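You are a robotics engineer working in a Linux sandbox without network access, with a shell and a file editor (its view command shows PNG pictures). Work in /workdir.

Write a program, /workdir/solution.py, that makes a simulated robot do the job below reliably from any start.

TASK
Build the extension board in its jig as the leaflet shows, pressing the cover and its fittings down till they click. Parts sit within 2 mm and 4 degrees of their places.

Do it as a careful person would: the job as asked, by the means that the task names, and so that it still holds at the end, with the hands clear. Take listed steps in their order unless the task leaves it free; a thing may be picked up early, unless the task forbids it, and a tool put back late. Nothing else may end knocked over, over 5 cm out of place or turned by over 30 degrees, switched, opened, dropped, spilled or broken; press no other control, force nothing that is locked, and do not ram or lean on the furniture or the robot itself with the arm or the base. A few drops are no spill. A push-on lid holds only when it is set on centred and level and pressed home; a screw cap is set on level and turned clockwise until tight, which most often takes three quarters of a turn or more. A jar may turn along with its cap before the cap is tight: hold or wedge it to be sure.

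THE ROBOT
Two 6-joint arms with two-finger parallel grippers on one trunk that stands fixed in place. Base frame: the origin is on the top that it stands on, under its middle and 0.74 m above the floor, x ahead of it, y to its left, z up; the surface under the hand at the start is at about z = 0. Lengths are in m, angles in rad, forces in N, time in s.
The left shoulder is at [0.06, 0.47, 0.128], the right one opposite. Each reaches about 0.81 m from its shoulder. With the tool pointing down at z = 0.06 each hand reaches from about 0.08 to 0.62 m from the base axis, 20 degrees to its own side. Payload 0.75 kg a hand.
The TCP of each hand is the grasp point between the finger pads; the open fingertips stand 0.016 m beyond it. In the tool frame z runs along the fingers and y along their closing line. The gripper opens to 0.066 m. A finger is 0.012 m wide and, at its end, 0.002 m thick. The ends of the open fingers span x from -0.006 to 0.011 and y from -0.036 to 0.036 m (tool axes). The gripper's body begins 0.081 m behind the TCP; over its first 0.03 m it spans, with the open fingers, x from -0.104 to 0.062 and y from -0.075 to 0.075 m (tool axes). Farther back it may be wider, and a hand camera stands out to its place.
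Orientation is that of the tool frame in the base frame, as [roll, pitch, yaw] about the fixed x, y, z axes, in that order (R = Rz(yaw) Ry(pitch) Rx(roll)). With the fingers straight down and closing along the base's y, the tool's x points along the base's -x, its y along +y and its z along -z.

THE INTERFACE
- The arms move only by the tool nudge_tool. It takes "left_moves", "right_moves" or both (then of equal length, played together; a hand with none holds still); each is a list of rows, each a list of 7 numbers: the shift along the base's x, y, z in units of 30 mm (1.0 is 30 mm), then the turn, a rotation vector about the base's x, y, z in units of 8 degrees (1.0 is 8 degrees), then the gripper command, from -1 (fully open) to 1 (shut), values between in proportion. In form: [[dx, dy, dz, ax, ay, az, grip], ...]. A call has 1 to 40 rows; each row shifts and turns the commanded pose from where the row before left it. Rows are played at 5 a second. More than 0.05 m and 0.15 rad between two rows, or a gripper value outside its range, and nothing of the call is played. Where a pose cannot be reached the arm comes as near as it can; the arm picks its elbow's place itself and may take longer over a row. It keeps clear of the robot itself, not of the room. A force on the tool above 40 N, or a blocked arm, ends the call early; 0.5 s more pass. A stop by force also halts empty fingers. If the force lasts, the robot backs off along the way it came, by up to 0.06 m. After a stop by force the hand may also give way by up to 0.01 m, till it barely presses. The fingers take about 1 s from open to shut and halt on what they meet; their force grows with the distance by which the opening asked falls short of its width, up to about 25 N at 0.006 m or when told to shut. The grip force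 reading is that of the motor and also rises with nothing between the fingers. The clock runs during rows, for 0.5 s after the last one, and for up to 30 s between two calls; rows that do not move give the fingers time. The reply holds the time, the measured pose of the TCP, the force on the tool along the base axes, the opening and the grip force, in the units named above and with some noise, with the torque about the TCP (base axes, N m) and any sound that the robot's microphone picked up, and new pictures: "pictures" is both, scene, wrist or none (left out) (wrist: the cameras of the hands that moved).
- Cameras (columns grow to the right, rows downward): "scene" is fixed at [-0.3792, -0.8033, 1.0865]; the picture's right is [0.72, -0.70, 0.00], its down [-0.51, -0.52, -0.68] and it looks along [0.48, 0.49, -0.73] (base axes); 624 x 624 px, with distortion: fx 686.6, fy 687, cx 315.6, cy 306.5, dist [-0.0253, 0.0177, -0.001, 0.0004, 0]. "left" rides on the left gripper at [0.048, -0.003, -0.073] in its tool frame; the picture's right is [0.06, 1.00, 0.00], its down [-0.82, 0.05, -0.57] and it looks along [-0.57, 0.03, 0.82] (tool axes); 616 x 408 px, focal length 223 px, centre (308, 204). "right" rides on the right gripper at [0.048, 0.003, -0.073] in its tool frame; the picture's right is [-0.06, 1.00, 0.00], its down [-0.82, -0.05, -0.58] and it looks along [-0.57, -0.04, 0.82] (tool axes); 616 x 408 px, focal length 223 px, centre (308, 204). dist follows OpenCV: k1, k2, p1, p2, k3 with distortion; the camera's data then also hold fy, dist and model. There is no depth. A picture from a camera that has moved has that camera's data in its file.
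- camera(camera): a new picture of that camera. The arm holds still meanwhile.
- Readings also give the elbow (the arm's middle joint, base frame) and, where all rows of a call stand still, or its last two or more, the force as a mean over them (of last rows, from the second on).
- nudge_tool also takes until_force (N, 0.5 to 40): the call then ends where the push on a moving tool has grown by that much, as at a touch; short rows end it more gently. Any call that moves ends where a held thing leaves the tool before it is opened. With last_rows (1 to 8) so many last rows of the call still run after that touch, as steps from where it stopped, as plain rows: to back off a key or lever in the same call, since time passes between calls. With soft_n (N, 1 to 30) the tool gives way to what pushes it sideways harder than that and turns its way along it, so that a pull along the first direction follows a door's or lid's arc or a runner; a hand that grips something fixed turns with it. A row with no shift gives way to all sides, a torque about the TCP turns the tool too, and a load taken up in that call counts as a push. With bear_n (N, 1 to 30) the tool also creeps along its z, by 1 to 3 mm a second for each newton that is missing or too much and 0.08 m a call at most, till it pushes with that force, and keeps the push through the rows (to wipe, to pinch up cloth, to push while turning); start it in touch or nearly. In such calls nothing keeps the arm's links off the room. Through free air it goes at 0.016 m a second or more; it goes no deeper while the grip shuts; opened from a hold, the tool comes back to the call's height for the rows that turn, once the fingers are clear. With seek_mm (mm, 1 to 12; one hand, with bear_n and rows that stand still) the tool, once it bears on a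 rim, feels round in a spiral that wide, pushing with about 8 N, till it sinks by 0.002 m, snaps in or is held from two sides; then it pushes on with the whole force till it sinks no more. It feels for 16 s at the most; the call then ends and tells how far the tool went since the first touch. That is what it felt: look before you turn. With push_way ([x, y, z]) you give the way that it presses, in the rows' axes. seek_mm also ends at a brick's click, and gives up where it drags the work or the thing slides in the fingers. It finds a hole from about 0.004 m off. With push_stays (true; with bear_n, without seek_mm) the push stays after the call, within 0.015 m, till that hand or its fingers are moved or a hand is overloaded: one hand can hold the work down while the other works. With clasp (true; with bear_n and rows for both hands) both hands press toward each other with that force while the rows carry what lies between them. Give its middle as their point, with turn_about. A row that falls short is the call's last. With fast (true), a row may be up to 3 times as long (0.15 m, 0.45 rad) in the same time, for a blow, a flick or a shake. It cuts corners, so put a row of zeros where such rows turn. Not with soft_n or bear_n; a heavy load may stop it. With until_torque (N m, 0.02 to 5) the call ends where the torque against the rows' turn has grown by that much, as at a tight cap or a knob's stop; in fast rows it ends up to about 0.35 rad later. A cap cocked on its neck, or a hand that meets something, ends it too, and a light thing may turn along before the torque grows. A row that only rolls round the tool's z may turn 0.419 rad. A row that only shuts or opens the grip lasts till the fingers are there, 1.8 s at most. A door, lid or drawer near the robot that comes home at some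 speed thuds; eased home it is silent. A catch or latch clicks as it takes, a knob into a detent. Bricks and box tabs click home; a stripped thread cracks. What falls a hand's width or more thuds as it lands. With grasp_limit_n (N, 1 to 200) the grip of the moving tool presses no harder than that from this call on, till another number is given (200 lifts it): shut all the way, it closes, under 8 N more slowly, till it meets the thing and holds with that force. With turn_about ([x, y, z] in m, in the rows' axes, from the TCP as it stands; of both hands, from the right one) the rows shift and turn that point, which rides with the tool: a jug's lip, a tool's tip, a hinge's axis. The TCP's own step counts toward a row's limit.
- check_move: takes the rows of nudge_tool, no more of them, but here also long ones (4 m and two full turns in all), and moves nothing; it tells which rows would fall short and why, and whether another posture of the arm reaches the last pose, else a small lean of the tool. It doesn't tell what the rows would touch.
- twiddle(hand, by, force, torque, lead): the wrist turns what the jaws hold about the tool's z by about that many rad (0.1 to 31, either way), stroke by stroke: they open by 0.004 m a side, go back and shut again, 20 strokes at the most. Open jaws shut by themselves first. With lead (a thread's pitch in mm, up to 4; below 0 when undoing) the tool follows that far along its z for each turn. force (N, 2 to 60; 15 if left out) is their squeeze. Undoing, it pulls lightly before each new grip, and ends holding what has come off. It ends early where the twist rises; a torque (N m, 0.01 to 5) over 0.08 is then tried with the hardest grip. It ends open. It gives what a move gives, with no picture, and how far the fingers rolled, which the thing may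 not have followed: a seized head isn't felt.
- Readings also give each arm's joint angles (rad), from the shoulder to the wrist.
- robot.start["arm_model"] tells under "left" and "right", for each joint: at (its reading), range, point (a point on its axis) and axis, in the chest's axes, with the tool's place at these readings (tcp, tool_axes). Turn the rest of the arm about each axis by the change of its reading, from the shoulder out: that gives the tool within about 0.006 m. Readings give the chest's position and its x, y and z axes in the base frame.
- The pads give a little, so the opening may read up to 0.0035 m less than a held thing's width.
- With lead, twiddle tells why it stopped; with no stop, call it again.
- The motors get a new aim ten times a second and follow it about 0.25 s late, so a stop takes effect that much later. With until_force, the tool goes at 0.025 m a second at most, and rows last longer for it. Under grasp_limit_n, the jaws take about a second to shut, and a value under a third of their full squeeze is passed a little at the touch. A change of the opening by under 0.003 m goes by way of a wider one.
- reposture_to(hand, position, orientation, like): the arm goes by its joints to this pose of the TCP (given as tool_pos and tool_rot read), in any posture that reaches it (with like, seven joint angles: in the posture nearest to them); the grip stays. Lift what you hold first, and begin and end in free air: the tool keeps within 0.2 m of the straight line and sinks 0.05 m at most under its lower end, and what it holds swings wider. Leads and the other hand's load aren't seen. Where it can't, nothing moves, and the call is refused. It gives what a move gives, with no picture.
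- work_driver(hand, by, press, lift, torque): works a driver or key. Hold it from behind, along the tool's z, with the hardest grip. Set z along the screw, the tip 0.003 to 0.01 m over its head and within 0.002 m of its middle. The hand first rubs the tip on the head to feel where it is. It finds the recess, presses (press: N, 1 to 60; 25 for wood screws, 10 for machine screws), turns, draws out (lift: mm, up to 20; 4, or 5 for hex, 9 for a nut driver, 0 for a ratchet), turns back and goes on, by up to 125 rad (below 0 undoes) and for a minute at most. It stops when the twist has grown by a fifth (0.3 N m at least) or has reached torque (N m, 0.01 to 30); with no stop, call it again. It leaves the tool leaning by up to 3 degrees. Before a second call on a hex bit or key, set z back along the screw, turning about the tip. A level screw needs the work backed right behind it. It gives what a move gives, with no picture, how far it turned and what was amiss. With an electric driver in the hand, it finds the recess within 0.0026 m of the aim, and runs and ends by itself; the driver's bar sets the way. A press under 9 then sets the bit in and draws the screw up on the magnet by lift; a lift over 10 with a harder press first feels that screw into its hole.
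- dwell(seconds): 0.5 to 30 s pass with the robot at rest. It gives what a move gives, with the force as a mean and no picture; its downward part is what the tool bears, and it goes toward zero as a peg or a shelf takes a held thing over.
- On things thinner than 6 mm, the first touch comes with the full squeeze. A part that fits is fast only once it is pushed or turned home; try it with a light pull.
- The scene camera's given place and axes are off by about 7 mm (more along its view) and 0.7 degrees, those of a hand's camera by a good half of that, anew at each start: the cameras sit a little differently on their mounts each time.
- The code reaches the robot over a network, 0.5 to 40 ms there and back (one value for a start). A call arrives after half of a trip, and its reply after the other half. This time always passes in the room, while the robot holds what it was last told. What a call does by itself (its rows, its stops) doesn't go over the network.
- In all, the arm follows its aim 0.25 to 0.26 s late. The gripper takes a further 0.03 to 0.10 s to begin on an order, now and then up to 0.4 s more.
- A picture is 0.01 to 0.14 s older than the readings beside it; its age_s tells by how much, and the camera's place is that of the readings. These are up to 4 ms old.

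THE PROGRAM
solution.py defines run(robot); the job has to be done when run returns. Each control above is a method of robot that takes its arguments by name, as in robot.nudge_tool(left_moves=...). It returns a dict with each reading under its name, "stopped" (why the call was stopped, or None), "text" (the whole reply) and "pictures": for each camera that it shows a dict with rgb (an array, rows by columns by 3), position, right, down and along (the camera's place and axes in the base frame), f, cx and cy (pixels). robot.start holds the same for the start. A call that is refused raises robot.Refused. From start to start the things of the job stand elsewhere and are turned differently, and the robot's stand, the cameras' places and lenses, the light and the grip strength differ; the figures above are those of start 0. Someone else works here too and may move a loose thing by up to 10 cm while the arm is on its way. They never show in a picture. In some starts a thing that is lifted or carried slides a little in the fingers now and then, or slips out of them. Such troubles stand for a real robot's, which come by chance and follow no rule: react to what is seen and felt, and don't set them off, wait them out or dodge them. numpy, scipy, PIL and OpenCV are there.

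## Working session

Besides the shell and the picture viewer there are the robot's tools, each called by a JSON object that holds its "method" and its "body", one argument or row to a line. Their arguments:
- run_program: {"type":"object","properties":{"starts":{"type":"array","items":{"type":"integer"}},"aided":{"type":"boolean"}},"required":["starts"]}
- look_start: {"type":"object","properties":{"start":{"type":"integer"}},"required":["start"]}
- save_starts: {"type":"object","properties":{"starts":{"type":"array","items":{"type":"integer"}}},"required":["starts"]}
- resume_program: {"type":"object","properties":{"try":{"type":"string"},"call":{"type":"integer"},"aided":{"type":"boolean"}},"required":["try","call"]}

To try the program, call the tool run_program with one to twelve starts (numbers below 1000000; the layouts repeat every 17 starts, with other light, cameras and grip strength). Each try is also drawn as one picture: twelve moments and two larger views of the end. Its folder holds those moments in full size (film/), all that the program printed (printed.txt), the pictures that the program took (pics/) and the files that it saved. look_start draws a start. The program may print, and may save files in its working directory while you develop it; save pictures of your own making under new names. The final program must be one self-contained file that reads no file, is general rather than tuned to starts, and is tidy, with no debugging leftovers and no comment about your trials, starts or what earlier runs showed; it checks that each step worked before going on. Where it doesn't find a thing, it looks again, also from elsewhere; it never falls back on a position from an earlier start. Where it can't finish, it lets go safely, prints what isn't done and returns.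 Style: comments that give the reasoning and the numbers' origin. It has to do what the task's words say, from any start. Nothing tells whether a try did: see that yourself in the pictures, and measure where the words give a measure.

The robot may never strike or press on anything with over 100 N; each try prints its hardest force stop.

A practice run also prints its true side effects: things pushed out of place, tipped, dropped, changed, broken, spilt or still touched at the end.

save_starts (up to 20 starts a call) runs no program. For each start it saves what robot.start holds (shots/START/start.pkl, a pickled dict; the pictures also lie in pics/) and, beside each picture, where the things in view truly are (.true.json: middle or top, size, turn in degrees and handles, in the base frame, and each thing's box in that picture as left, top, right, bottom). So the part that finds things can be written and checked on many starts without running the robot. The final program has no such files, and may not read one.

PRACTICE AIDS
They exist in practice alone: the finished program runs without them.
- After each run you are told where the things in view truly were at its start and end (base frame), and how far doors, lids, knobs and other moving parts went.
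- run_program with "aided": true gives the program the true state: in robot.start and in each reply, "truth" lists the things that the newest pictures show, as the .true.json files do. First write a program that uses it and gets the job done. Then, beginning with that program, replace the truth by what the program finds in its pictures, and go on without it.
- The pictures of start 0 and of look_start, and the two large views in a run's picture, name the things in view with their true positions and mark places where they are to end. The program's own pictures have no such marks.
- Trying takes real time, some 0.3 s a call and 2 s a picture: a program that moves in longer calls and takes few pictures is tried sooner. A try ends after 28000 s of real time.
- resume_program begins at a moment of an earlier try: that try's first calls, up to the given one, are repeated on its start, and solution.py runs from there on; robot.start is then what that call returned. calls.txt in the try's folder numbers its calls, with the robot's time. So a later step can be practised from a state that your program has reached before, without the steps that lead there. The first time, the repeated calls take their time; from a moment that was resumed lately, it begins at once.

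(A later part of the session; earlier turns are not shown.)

View /workdir/runs/060_start311/film.png

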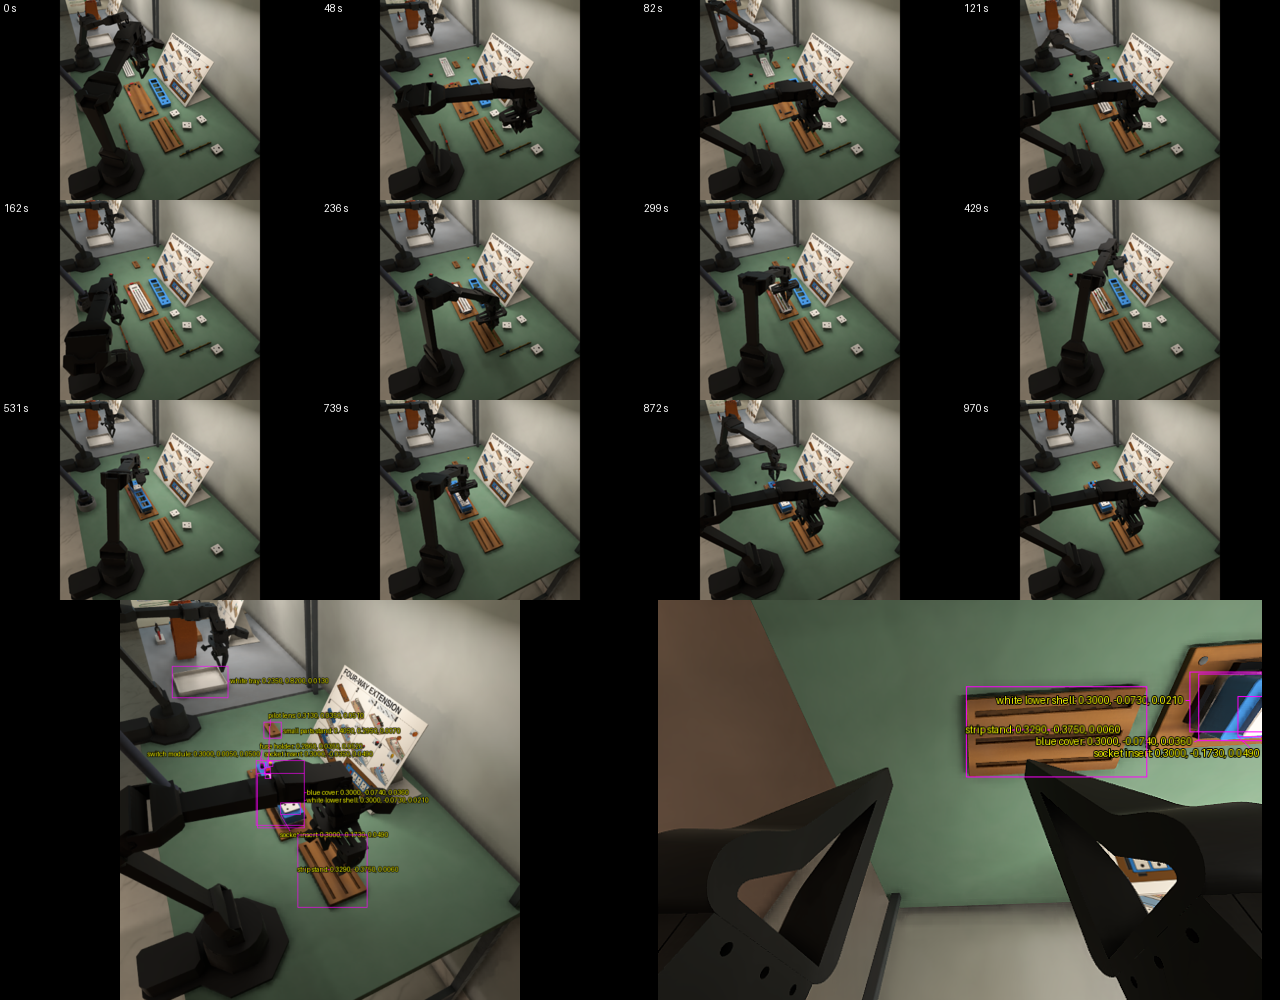

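View /workdir/runs/060_start316/film.png

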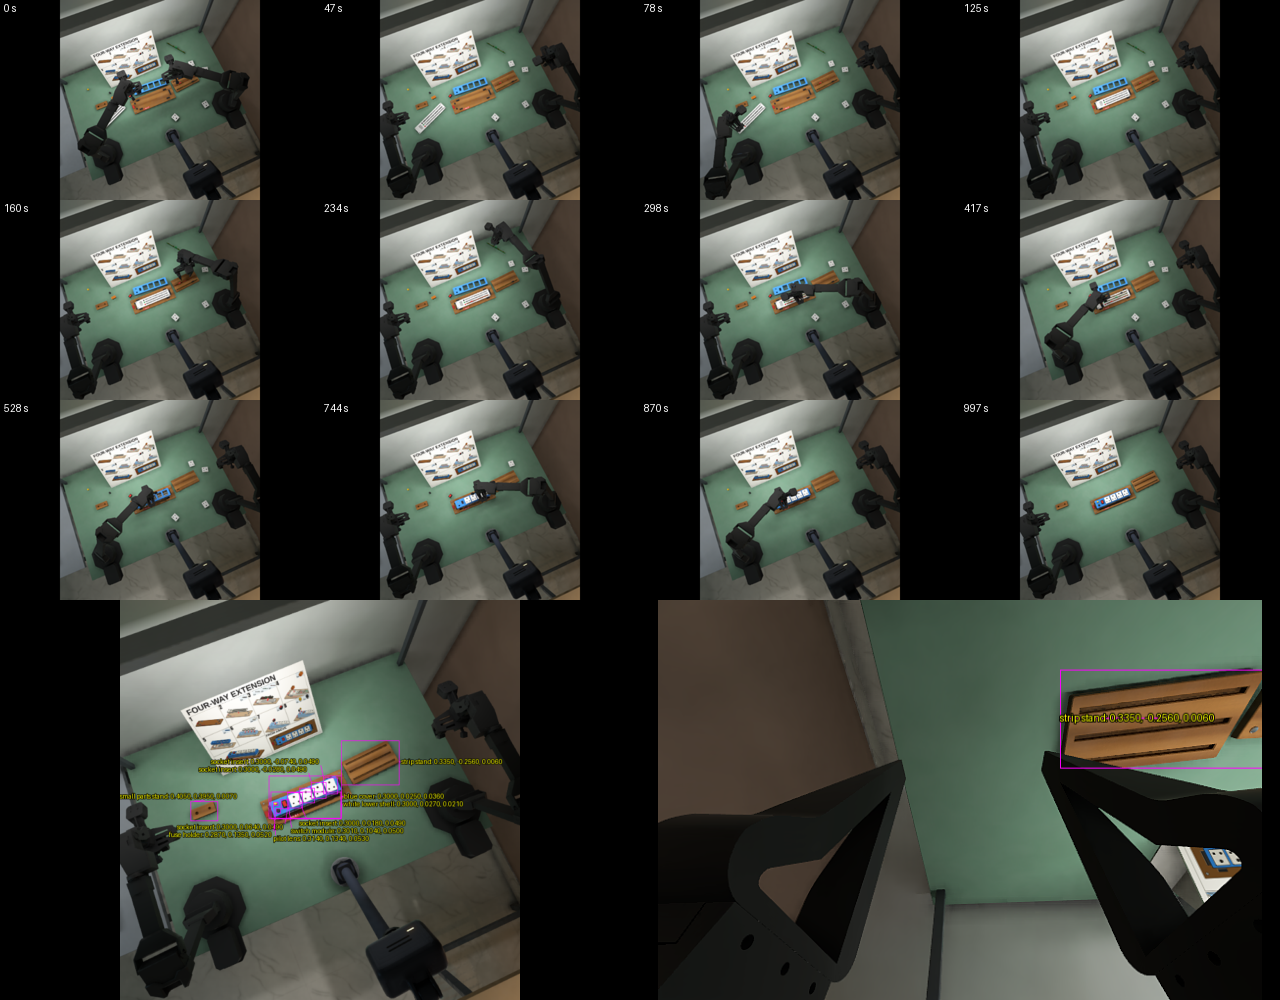

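```bash
cd /workdir && ls runs/060_start311/pics | grep -v json | tail -12; ls runs/060_start316/pics | grep -v json | tail -40; cat sheet2.py
```

```text
365_left.png
366_left.png
373_left.png
374_left.png
375_left.png
391_left.png
402_left.png
403_left.png
410_left.png
412_left.png
413_left.png
427_left.png
243_right.png
260_right.png
271_left.png
273_left.png
279_left.png
280_left.png
281_left.png
290_left.png
299_right.png
300_right.png
306_right.png
307_right.png
308_right.png
322_right.png
323_right.png
324_right.png
330_right.png
331_right.png
332_right.png
340_right.png
348_right.png
350_left.png
351_left.png
359_left.png
360_left.png
361_left.png
371_left.png
372_left.png
383_left.png
384_left.png
393_left.png
394_left.png
395_left.png
408_left.png
409_left.png
410_left.png
416_left.png
417_left.png
418_left.png
428_left.png
"""sheet2.py RUN FROM TO OUT [cols] [w]: contact sheet of a run's pictures"""
import sys,glob,os,cv2,numpy as np
run,a,b,out=sys.argv[1],int(sys.argv[2]),int(sys.argv[3]),sys.argv[4]
cols=int(sys.argv[5]) if len(sys.argv)>5 else 6; w=int(sys.argv[6]) if len(sys.argv)>6 else 260
fs=[f for f in sorted(glob.glob(f'runs/{run}/pics/*.png')) if a<=int(os.path.basename(f)[:3])<=b]
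h=w*408//616; T=[]
for f in fs:
    im=cv2.resize(cv2.imread(f),(w,h),interpolation=cv2.INTER_AREA); cv2.putText(im,os.path.basename(f)[:5],(3,14),0,.5,(0,255,255),1); T.append(im)
while len(T)%cols: T.append(np.zeros_like(T[0]))
cv2.imwrite(out,np.vstack([np.hstack(T[i:i+cols]) for i in range(0,len(T),cols)]))
```

```bash
cd /workdir && cat src/k_job.py
```

```text
from j_lookout import *
#<
# ---------------------------------------------------------------------------------------------
# The job
# ---------------------------------------------------------------------------------------------

CELLS = np.stack(np.meshgrid(np.arange(-10, 670, 25), np.arange(-725, 740, 25), [10.0]), -1).reshape(-1, 3)
# A transfer that costs more would come within a millimetre or so of something, or go 5 mm into it.
WORKABLE, HOPELESS = 40, 400


class Job:
    def __init__(self, robot):
        self.ear, self.room = Ear(), Room()
        self.arms = [Arm(robot, hand, self.ear) for hand in ("left", "right")]
        self.lookout, self.active = Lookout(self.arms, self.room), None
        self.unseen = np.ones(len(CELLS))  # how much each cell of the table is worth another look
        self.mishandled = 0                # parts taken but not seated since the last inspection
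        self.pressed = False               # whether the present part has been pressed since it was last taken
        self.latest = {}                   # each arm's last picture with nothing in its hand
        self.phase = 'start'  #dev

    # Getting about ---------------------------------------------------------------------------

    def travel(self, arm, goal, picture=False):
        if self.active not in (None, arm):
            self.park(self.active)
        self.active = arm
        points, skip = hand_points(arm.gap if arm.held else max(arm.gap, arm.opening)), []
        if arm.held:
            thing, in_tool = arm.held
            # It may pivot between the pads on the way, and the end of a long part then hangs low.
            load, skip = carry(in_tool, load_points(thing.kind)) - FINGERTIP, [thing]
            points = np.vstack([points] + [load @ rot(Y * angle * DEG) + FINGERTIP for angle in (-16, 0, 16)])
        arm.follow(plan_way(arm, arm.within_reach(goal), self.room.obstacles(skip), points), picture)

    def park(self, arm):
        """Straight ahead of its own base, an arm is clear of the other one and of the leaflet."""
        self.travel(arm, pose((290, 480 * arm.side, 200), DOWN))
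        self.active = None

    def rise(self, arm, height, picture=False):
        arm.move(arm.within_reach(raised(arm.tool, height)), picture=picture)

    # Looking ---------------------------------------------------------------------------------

    def coverage(self, camera, view):
        """How well each cell shows from there, with the gripper in the picture as in `view`."""
        uv = view.project(carry(inv(camera), CELLS))
        shown = np.mean([view.shows(uv + step) for step in ((0, 25), (0, -25), (25, 0), (-25, 0))], 0)
        return shown ** 2 * command(camera, CELLS) ** 2

    def look(self, arm, target=None):
        view = self.latest[arm] = arm.view()
        self.lookout.observe(view, target)
        self.unseen *= 1 - 0.8 * self.coverage(view.camera, view)
        return view

    def explore(self):
        """Takes the picture that shows most of what has been seen least."""
        self.phase = 'explore'  #dev
        obstacles, options = self.room.obstacles(), []
        self.unseen *= self.room.holds(CELLS)
        # Till the leaflet is found, the hands stay farther back than they started.
        front = 600 if self.room.loose(LEAFLET) else 280
        for arm, waist, radius, yaw in itertools.product(
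                self.arms, range(-90, 31, 15), (230, 330, 430), range(0, 360, 45)):
            place = arm.shoulder * [1, 1, 0] + rot(Z * waist * DEG * arm.side) @ [radius, 0, 230]
            T = pose(place, rot(Z * yaw * DEG) @ DOWN)
            if place[0] < front and place[1] * arm.side > 60 and arm.spare(T) > 0.1:
                worth = self.unseen @ self.coverage(T @ arm.mount, self.latest[arm])
                options.append((worth * (1 if arm is self.active else 0.6), arm, T))
        for _, arm, T in sorted(options, key=lambda option: -option[0]):
            if obstacles.gaps(carry(T, hand_points(WIDEST))).min() > NEAR - 1:
                self.travel(arm, T, picture=True)
                self.look(arm)
                return

    def look_down(self, arm, place, height, yaw):
        """Brings the hand over a place, turned as nearly as can be by `yaw`, and returns its arm."""
        obstacles = self.room.obstacles()
        for turn in sorted(np.arange(-5, 7) * 30 * DEG, key=abs):
            T = pose(np.r_[place[:2], height], rot(Z * (yaw + turn)) @ DOWN) @ pose(-15 * X)
            T = arm.within_reach(T)
            if arm.spare(T) > 0.05 and obstacles.gaps(carry(T, hand_points(WIDEST))).min() > 12:
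                self.travel(arm, T, picture=True)
                break
        return arm

    def look_across(self, T, kind, avoid=None):
        """Goes where the camera best shows the height of both ends of a part, and returns that arm.

        With `avoid`, the camera comes to stand at least 80 mm from that place.
        """
        half = (kind.mesh.high - kind.mesh.low) / 2
        axis = np.eye(3)[half[:2].argmax()]
        ends = carry(T, (kind.mesh.high + kind.mesh.low) / 2 + np.outer([-1, 1], axis * half))
        along, obstacles, options = (ends[1] - ends[0]) / np.linalg.norm(ends[1] - ends[0]), self.room.obstacles(), []
        for arm, yaw, lean, distance in itertools.product(
                self.arms, range(0, 360, 15), (0, 12, 24, 36), (125, 150, 190, 240)):
            # The part is to show in the upper half of the picture, which the fingers leave free.
            turn = pose(turn=rot(Z * yaw * DEG) @ DOWN @ rot(-Y * lean * DEG))
            tool = pose(ends.mean(0) - carry(turn @ arm.mount, distance * np.array([0, -0.33, 0.94]))) @ turn
            camera, view = tool @ arm.mount, self.latest[arm]
            uv, higher, farther = (view.project(carry(inv(camera), ends + step)) for step in (0, Z, along))
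            a, b = higher - uv, farther - uv
            worth = (np.abs(a[:, 0] * b[:, 1] - a[:, 1] * b[:, 0]) / np.linalg.norm(b, axis=1)).min()  # px for each mm
            if ((np.abs(uv - [308, 90]) < [270, 75]).all()
                    and (avoid is None or np.linalg.norm(camera[:3, 3] - avoid) > 80)):
                options.append((worth * (1 if arm is self.active else 0.6), arm, tool))
        for _, arm, tool in sorted(options, key=lambda option: -option[0]):
            points = carry(tool, hand_points(WIDEST))
            if (arm.spare(tool) > 0.12 and arm.spare(raised(tool, 30)) > 0.05 and points[:, 2].min() > CRUISE - 5
                    and obstacles.gaps(points).min() > NEAR - 3):
                arm.opening = WIDEST
                self.travel(arm, tool, picture=True)
                return arm
        return self.look_down(self.active, T[:3, 3], 140, 0)

    def hunt(self, kind, T):
        """Looks closely for a missing part round a pose, from up to three sides."""
        # It may have been moved by up to 100 mm from there, or have fallen and bounced.
        distance = np.linalg.norm((CELLS - T[:3, 3])[:, :2], axis=1)
        self.unseen = np.maximum(self.unseen, 0.02 + 5 * np.exp(-0.5 * (distance / 80) ** 2))
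        arm = min(self.arms, key=lambda arm: np.linalg.norm(arm.shoulder - T[:3, 3]) - 100 * (arm is self.active))
        for height, turn in ((110, QUARTER), (130, 0), (170, -QUARTER)):
            if self.lacking([kind]):
                self.phase = 'hunt'  #dev
                arm.opening = WIDEST
                self.look(self.look_down(arm, T[:3, 3], height + kind.radius / 2, yaw_of(T) + turn))

    def find(self, kind):
        """The loose parts of a kind. A missing one is sought where it was, in its rack, then all over."""
        if kind in self.lookout.gone:
            self.hunt(kind, self.lookout.gone.pop(kind))
        for rack in self.room.loose(RACKS.get(kind)):
            self.hunt(kind, rack.T)
        for looks in range(25):
            things = sorted(self.room.loose(kind), key=lambda thing: -thing.merit)[:COUNTS[kind]]
            if things and (looks > 8 or not self.lacking([kind])):
                return things
            if looks == 2:
                self.lookout.fallen.add(kind)
            self.explore()
        raise Setback(f"the {kind.name} cannot be found")

    def lacking(self, kinds):
        return [kind for kind in kinds if sum(thing.kind is kind for thing in self.room.things) < COUNTS[kind]]

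    def survey(self):
        for arm in self.arms:
            self.lookout.see_fingers(arm)
            self.look(arm)
            for opening in (40, 14):
                arm.grip(opening, picture=True)
                self.lookout.see_fingers(arm)
            self.latest[arm] = arm.view()
        for arm in self.arms:
            self.park(arm)
        for _ in range(20):
            if not self.lacking([JIG, LEAFLET]):
                break
            self.explore()
        else:
            raise Setback("the jig or the leaflet cannot be found")
        jig = self.lookout.jig
        self.room.things = [thing for thing in self.room.things
                            if not thing.kind.grips or self.room.holds(thing.T[None, :3, 3])]
        for arm in self.arms:
            # Close views of the jig from two sides tie both arms to it.
            self.phase = 'jig'  #dev
            for aside, height, yaw in ((150, 190, 20), (130, 140, 70)):
                T = pose(jig.T[:3, 3] + [-20, aside * arm.side, height], rot(-Z * yaw * DEG * arm.side) @ DOWN)
                self.travel(arm, T, picture=True)
                self.look(arm)
        self.lookout.tied = True
        for _ in range(16):
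            if not self.lacking([kind for kind, _ in STEPS]):
                break
            self.explore()

    # Picking up ------------------------------------------------------------------------------

    def plan(self, thing, place, kept=None):
        """A transfer to its place if that can be done; else to a free spot, upright if possible."""
        kind, obstacles, best = thing.kind, self.room.obstacles([thing]), NO_TRANSFER
        # Only the slope of its rocker tells the switch's ends apart, so a tilted one is stood level first.
        if thing.rest.upright and place is not None and (kind is not SWITCH or thing.doubt is None):
            seats = [self.lookout.board @ place @ turn for turn in kind.symmetries]
            best = plan_transfer(self.arms, thing, seats, obstacles, kept)
        sides = [rest for rest in rests_of(kind) if rest.sideways and not thing.rest.upright]
        for rests, turns in ((rests_of(kind)[:1], kind.symmetries[:1]), (sides, kind.symmetries)):
            if best.cost > WORKABLE:
                spots = [T @ turn for rest in rests for T in self.room.free_spots(thing, rest) for turn in turns]
                other = plan_transfer(self.arms, thing, spots, obstacles, kept)
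                best = other if other.cost < best.cost / 2 else best
        return best

    def on_board(self, thing):
        return self.room.height(thing.T[None, :3, 3], thing.kind)[0] > SHELL_TOP - 2

    def choose(self, kind, place):
        things = self.find(kind)

        def urgency(thing):
            """One that lies on the board is in the way of the others. Else the most awkward goes
            first, while there is most room round its place."""
            if self.on_board(thing):
                return 1000 - np.linalg.norm((thing.T - self.lookout.board @ place)[:3, 3])
            cost = self.plan(thing, place).cost
            return cost if cost < WORKABLE else -min(cost, 1e9)

        return max(things, key=urgency) if len(things) > 1 else things[0]

    def approach(self, thing, place):
        """Looks at a thing from above, then from close by, planning anew after each picture."""
        kind, plan, view, sent, wary = thing.kind, None, None, None, True
        if kind is SWITCH:  # from afar, its rocker's slope is under a pixel and may have been misread
            thing.lead = 0
        # A tilt, also the rocker's, shows only from the side. So does a thing with no room over it.
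        if thing.doubt is not None or kind is SWITCH or self.plan(thing, place).cost > HOPELESS:
            self.phase = 'side'  #dev
            self.look(self.look_across(thing.T, kind), thing)
        for _ in range(10):
            if thing not in self.room.things:
                raise Setback(f"the {kind.name} is not where it was")
            plan = self.plan(thing, place, plan)
            if plan.cost > HOPELESS:
                self.lookout.forget(thing)
                raise Setback(f"the {kind.name} cannot be taken where it lies")
            arm, T = plan.arm, plan.tool
            trace('plan', kind.name, arm.hand, plan.cost, plan.opening, thing.T[:3, 3], tw(inv(pose(turn=DOWN)) @ plan.grasp.tool), plan.target[:3, 3])  #dev
            if (T @ arm.mount)[2, 2] > -0.5:  # the camera would look along the table
                T = pose(carry(T, FINGERTIP), rot(Z * yaw_of(T @ pose(turn=DOWN))) @ DOWN) @ pose(-FINGERTIP)
            obstacles, points = self.room.obstacles(), hand_points(plan.opening)
            close = max((arm.within_reach(raised(T, headroom(thing, T) + height)) for height in range(8, 80, 10)),
                        key=lambda station: min(obstacles.gaps(carry(station, points)).min(), 3))
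            # The camera looks back past the fingers, so a long part shows whole only from ahead.
            high = arm.within_reach(raised(close, 42) if kind.radius < 100 else raised(close, 90) @ pose(60 * X))
            if arm.spare(high) < 0 or obstacles.gaps(carry(high, points)).min() < 8:
                high = arm.within_reach(raised(close, 42))
            is_high, is_close = (view and view.arm is arm and (apart(station, sent) < [18, 10 * DEG]).all()
                                 for station in (high, close))
            if is_close and (thing.confirmed[0] is view or not wary):
                return plan
            wary = wary and not is_close  # what the close picture does not confirm is looked at once more
            self.phase = 'close' if is_high else 'hover'  #dev
            arm.opening, sent = plan.opening, close if is_high else high
            if is_high:
                arm.move(close, picture=True)
            else:
                self.travel(arm, high, picture=True)
            view = self.look(arm, thing)
            if not is_high and thing.confirmed[0] is not view and thing in self.room.things:
                self.lookout.forget(thing)
        raise Setback(f"the pictures disagree about the {kind.name}")

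    def pick(self, thing, plan):
        kind, arm, grasp, goal = thing.kind, plan.arm, plan.grasp, plan.tool
        above = headroom(thing, goal)
        self.phase = 'descend'  #dev
        arm.opening = plan.opening
        if apart(arm.tool, goal)[1] > 12 * DEG:
            self.travel(arm, raised(goal, above + 25))
        arm.home_in(raised(goal, above + 4), 1, FINGERTIP)
        if arm.lower((arm.tool - goal)[2, 3], 8) > 3.5:
            raise Setback(f"the fingers do not get down beside the {kind.name}")
        arm.grip(0)
        trace('grasp', arm.gap, tw(inv(goal) @ arm.tool), truth_of(thing, arm.reply))  #dev
        if abs(arm.gap + 1 - grasp.width) > 2.5:  # the pads give by about 1 mm
            self.lookout.fallen.add(kind)
            raise Setback(f"the {kind.name} is not between the fingers")
        if self.ear.latched and self.on_board(thing):
            raise Setback(f"the {kind.name} has snapped in under the fingers")
        # The pads centre the part and lay it flat between them; the rest of the miss remains.
        tips = pose(FINGERTIP)
        miss = to_twist(inv(arm.tool @ tips) @ goal @ tips) * [1, 0, 1, 0, 1, 0]
        arm.held, arm.width = (thing, tips @ from_twist(miss) @ inv(grasp.tool @ tips)), arm.gap
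        arm.anchor, thing.sighting, thing.distance = inv(arm.mount) @ arm.held[1], None, np.inf
        self.phase = 'lift'  #dev
        self.rise(arm, 35, picture=True)
        self.lookout.see_in_hand(arm)

    # Putting down ----------------------------------------------------------------------------

    def let_go(self, arm):
        self.phase = 'open'  #dev
        obstacles = self.room.obstacles(arm.held[:1] if arm.held else ())
        arm.opening, arm.held = arm.gap, None
        arm.grip(obstacles.opening(arm.tool, round(arm.gap + 1))[1])

    def set_down(self, arm, target=None):
        """Puts the held part on the table, at `target` or at a free spot, to be taken afresh."""
        self.phase = 'aside'  #dev
        thing, in_tool = arm.held
        obstacles = self.room.obstacles([thing])
        if target is None:
            spots = self.room.free_spots(thing, thing.rest)
            costs = [strain(arm, T @ inv(in_tool)) + obstacles.crowding(carry(T @ inv(in_tool), hand_points(arm.gap + 8)))
                     + np.linalg.norm((T - thing.T)[:2, 3]) / 200 for T in spots]
            if min(costs, default=np.inf) == np.inf:
                raise Setback(f"there is no free spot for the {thing.kind.name}")
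            target = spots[np.argmin(costs)]
        self.travel(arm, raised(target, 30) @ inv(in_tool), picture=True)
        self.lookout.see_in_hand(arm)
        goal = target @ inv(arm.held[1])
        arm.home_in(raised(goal, 7), 2.5)
        arm.lower((arm.tool - goal)[2, 3] + 0.5)
        self.let_go(arm)
        thing.rest, turn = max(itertools.product(rests_of(thing.kind), thing.kind.symmetries),
                               key=lambda pair: pair[0].T[2, :3] @ (target @ pair[1])[2, :3])
        x, y, _, yaw = thing.rest.place(thing.T @ turn)
        thing.T, thing.doubt, thing.lead = flat(x, y, 0, yaw) @ thing.rest.T, None, 0
        thing.distance = 300
        self.lookout.fallen.add(thing.kind)
        self.rise(arm, headroom(thing, arm.tool) + 25)

    def insert(self, arm, place):
        """Lowers the held part into its place, to just short of its catch if it has one."""
        thing, lookout = arm.held[0], self.lookout
        kind = thing.kind

        def over(height):
            return lookout.board @ raised(place, height) @ inv(arm.held[1])

        def offset():
            return (inv(lookout.board @ place) @ thing.T)[:3, 3]

        def inside():
            # The switch is tall and narrow: unless it is well down, it can tip and wedge when let go.
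            height = kind.proud - (kind is SWITCH)
            return self.ear.latched or offset()[2] < height and np.hypot(*offset()[:2]) < 4

        def take_aim(pushed=False):
            lookout.see_in_hand(arm, pushed)
            lookout.register(arm.view())

        self.phase = 'carry'  #dev
        self.travel(arm, over(kind.depth + 25), picture=True)
        take_aim()
        for attempt in range(3):
            self.phase = 'near'  #dev
            arm.move(over(kind.depth + 11), picture=True)
            take_aim(pushed=attempt > 0)
            self.phase = 'insert'  #dev
            arm.home_in(over(kind.depth + 3.5), 0.35, arm.held[1][:3, 3])
            trace('over', tw(inv(lookout.board @ place) @ thing.T))  #dev
            # A socket's catch lies so low that fingers opening there would drag on the cover.
            arm.lower(offset()[2] - (4.3 if kind is SOCKET else 2.5 * kind.clicks))
            trace('in', tw(inv(lookout.board @ place) @ thing.T), self.ear.latched, truth_of(thing, arm.reply))  #dev
            if not inside():
                arm.seek()
                trace('in', tw(inv(lookout.board @ place) @ thing.T), self.ear.latched, truth_of(thing, arm.reply))  #dev
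            if inside():
                return
            trace('EV blocked', kind.name)  #dev
            self.rise(arm, 22)
        raise Setback(f"the {kind.name} does not go in")

    def press(self, arm, thing, turn):
        """Presses on a part with the fingertips, ever harder, till it is heard to snap in."""
        self.phase = 'press'  #dev
        kind, self.pressed = thing.kind, True

        def touch(turn, height=0):
            return raised(pose(carry(thing.T, kind.press_at), turn), height) @ pose(-FINGERTIP)

        if kind.straddle:
            turn = min((thing.T[:3, :3] @ rot(Z * yaw) @ DOWN for yaw in (0, np.pi)),
                       key=lambda turn: strain(arm, touch(turn)) + 0.2 * apart(touch(turn), arm.tool)[1])
        if kind.straddle or np.linalg.norm((touch(turn) - arm.tool)[:3, 3]) > 70 or arm is not self.active:
            self.travel(arm, touch(turn, 25), picture=True)
            self.lookout.register(arm.view())
        arm.grip(kind.straddle)
        # Till it is pressed, its top may stand up to 7 mm proud.
        arm.home_in(touch(turn, kind.top - kind.press_at[2] + 9), 0.5 if kind.straddle else 1)
        arm.lower((arm.tool - touch(turn))[2, 3] - 2)
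        aim = arm.aim
        for force in (3, 7, 11, 16, 0, 7, 16, 22):
            arm.play([arm.pushed(aim, force)], 2)
            trace('press', force, carry(inv(thing.T) @ arm.tool, FINGERTIP) - kind.press_at, self.ear.latched, arm.gap)  #dev
            if self.ear.latched:
                break
        arm.play([aim], 1)
        arm.move(arm.within_reach(touch(turn, 35)))

    def verify(self, arm, thing):
        """Whether a part lies in its place. If it has no click to prove that, it is seen from the side."""
        self.phase = 'verify'  #dev
        if thing.kind.clicks and self.lookout.in_place(arm.view(), thing):
            return True
        view = self.look_across(thing.T, thing.kind).view()
        return (self.lookout.in_place(view, thing)
                or self.lookout.in_place(self.look_across(thing.T, thing.kind, view.camera[:3, 3]).view(), thing))

    def seat(self, arm, thing, place, seen=False):
        """Leaves a part in its place, checks that it lies there unless that has been `seen`, and presses it home."""
        kind = thing.kind
        self.let_go(arm)
        thing.seat, thing.T, left = place, self.lookout.board @ place, arm.tool
        try:
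            self.phase = 'verify'  #dev
            self.rise(arm, headroom(thing, left) + 15, picture=kind.clicks)
            if not (seen or self.ear.latched or self.verify(arm, thing)):
                raise Setback(f"the {kind.name} does not lie in its place")
            if kind.clicks and not self.ear.latched:
                self.press(arm, thing, left[:3, :3])
                if not self.ear.latched:
                    raise Setback(f"the {kind.name} does not click")
        except Setback:
            self.lookout.unseat(thing)
            raise

    def inspect(self):
        """Strips and terminal block only lie in the shell, so a knock may have moved any of them."""
        for thing in self.room.built():
            if thing.kind is not SHELL and not self.verify(self.active, thing):
                self.lookout.unseat(thing)
                raise Setback(f"the {thing.kind.name} has come out of its place")
        self.mishandled = 0

    # The steps -------------------------------------------------------------------------------

    def pending(self):
        """The steps whose places are still empty."""
        return [(kind, place) for kind, place in STEPS if not any(
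            thing.kind is kind and apart(thing.seat, place)[0] < 1 for thing in self.room.built())]

    def caught(self, thing, place):
        """Whether a part sits on its catch and is better pressed than taken out again.

        Even before it clicks, a fitting's catch can hold well enough to lift the whole board out of the
        jig. So it is pulled only if it still stands well up, and is cocked or has been pressed in vain.
        The cover comes off freely till it has clicked.
        """
        kind, offset = thing.kind, inv(self.lookout.board @ place) @ thing.T
        height = 3 if self.pressed or tilt_of(offset) > 4 * DEG else kind.proud
        holding = self.ear.latched if kind is COVER else kind.clicks
        return holding and thing.rest.upright and (np.abs(offset[:3, 3]) < [3, 3, height]).all()

    def bring(self, thing, place, plan):
        """Takes a part and leaves it in its place."""
        kind = thing.kind
        self.mishandled += 1
        self.pick(thing, plan)
        arm, seat, self.pressed = plan.arm, inv(self.lookout.board) @ plan.target, False
        if np.linalg.norm((seat - place)[:3, 3]) > 10:
            self.set_down(arm, plan.target)
            raise Setback(f"the {kind.name} had to be put down and taken another way")
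        place, self.ear.latched = turned_like(kind, place, seat), False
        try:
            self.insert(arm, place)
        except Setback:
            # One that slips out just over its place may have dropped into it.
            if arm.holds() or np.linalg.norm((thing.T - self.lookout.board @ place)[:2, 3]) > 5:
                raise
        self.seat(arm, thing, place)
        self.mishandled -= 1

    def build_in(self):
        """Does the first step that is still to be done."""
        kind, place = self.pending()[0]
        self.kind = kind.name  #dev
        thing = self.choose(kind, place)
        uncovered = not any(other.kind is COVER for other in self.room.built())
        if uncovered and (kind is COVER or self.mishandled) and not self.on_board(thing):
            self.inspect()
        # A cover that has failed to go on is put aside, to show what is under it.
        plan = self.approach(thing, None if kind is COVER and self.on_board(thing) else place)
        if self.caught(thing, place):
            trace('EV caught', tw(inv(self.lookout.board @ place) @ thing.T), truth_of(thing, plan.arm.reply))  #dev
            self.seat(plan.arm, thing, place, seen=True)
        else:
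            self.bring(thing, place, plan)
        self.ear.latched = False
        if not self.room.loose(kind) or COUNTS[kind] == 1:
            self.lookout.fallen.discard(kind)
        if sum(other.kind is kind for other in self.room.built()) == COUNTS[kind]:
            self.room.things = [other for other in self.room.things if other not in self.room.loose(kind)]

    def recover(self):
        """Empties the hand, gets it clear and looks at what has become of the part."""
        self.phase = 'recover'  #dev
        arm = self.active
        if arm is None:
            return
        if arm.holds():
            self.rise(arm, 25)
            return self.set_down(arm)
        thing = arm.held and arm.held[0]
        if arm.opening == 0:
            self.let_go(arm)
        self.rise(arm, max(75 - arm.tool[2, 3], 15))
        if thing:
            self.lookout.forget(thing)
            self.lookout.fallen.add(thing.kind)
        else:
            self.look(arm)

    def attempt(self, step, tries):
        """Tries a step, recovering from each setback. Returns the last one if it never succeeds."""
        trouble = None
        for arm in self.arms:
            arm.mishaps.clear()
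        tries = min(tries, 10)  #dev
        for _ in range(tries):
            trace('==', self.kind, self.arms[0].reply['time'])  #dev
            try:
                if trouble:
                    self.recover()
                return step()
            except (Setback, self.arms[0].robot.Refused) as setback:
                trace('EV setback', self.kind, self.phase, setback)  #dev
                trouble = setback
                if self.active:
                    self.active.mishaps.append(self.active.tool)
        return trouble

    def stand_clear(self):
        if self.active and self.active.held:
            self.recover()
        if self.active:
            self.park(self.active)

    def run(self):
        trouble = self.attempt(self.survey, 3)
        for _ in range(len(STEPS) + 6):  # a few may have to be done again
            if self.pending() and not trouble:
                self.kind = self.pending()[0][0].name  #dev
                trouble = self.attempt(self.build_in, 14)
        self.kind = 'end'  #dev
        self.attempt(self.stand_clear, 3)
        if self.pending():
            print(f"Stopped because {trouble or 'parts keep coming out'}.",
                  "Not built in:", ", ".join(kind.name for kind, _ in self.pending()))


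def headroom(thing, tool):
    """How far the fingertips have to rise from a tool pose to be over a thing's top."""
    top = carry(thing.T, thing.kind.mesh.corners)[:, 2].max()
    return top - carry(tool, FINGERTIP)[2] + 5 * np.sin(tilt_of(tool))


def run(robot):
    return devrun(robot, Job)  #dev
    Job(robot).run()
from dev import devrun  #dev
```

```bash
cd /workdir && export OMP_NUM_THREADS=1 && python sheet2.py 060_start311 402 430 /tmp/a.png 3 520 && python sheet2.py 060_start316 371 430 /tmp/b.png 4 420; sed -n 300,387p runs/060_start316/calls.txt | awk '{printf "%s:%s ", $1,$2}'; cat runs/060_start316/pics/416_left.json | head -30
```

```text
300:798.0 301:801.2 302:810.2 303:816.1 304:818.9 305:821.9 306:824.0 307:826.1 308:828.1 309:829.8 310:831.5 311:833.2 312:836.9 313:838.9 314:841.8 315:843.9 316:846.0 317:848.2 318:849.9 319:851.4 320:852.7 321:853.6 322:855.0 323:856.5 324:858.5 325:860.6 326:862.8 327:864.9 328:866.6 329:868.1 330:869.2 331:870.4 332:871.3 333:872.8 334:883.1 335:886.0 336:888.9 337:891.0 338:893.1 339:895.2 340:897.1 341:898.9 342:900.0 343:901.7 344:903.4 345:908.8 346:911.0 347:913.8 348:915.9 349:918.0 350:920.1 351:922.3 352:924.4 353:926.5 354:928.2 355:929.5 356:930.5 357:931.8 358:933.3 359:938.0 360:940.9 361:943.9 362:946.0 363:947.9 364:949.8 365:951.5 366:953.3 367:960.1 368:962.0 369:964.7 370:966.8 371:968.9 372:971.0 373:973.1 374:974.9 375:976.4 376:977.7 377:979.2 378:981.1 379:983.2 380:985.3 381:987.0 382:988.0 383:989.1 384:990.2 385:991.1 386:992.6 387:997.1 {"position": [0.4887, 0.2668, 0.1325], "right": [-0.9268, -0.3754, 0.0062], "down": [-0.3068, 0.7666, 0.5641], "along": [-0.2165, 0.521, -0.8256], "f": 223.1, "cx": 308.0, "cy": 204.0, "age_s": 0.096}
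```

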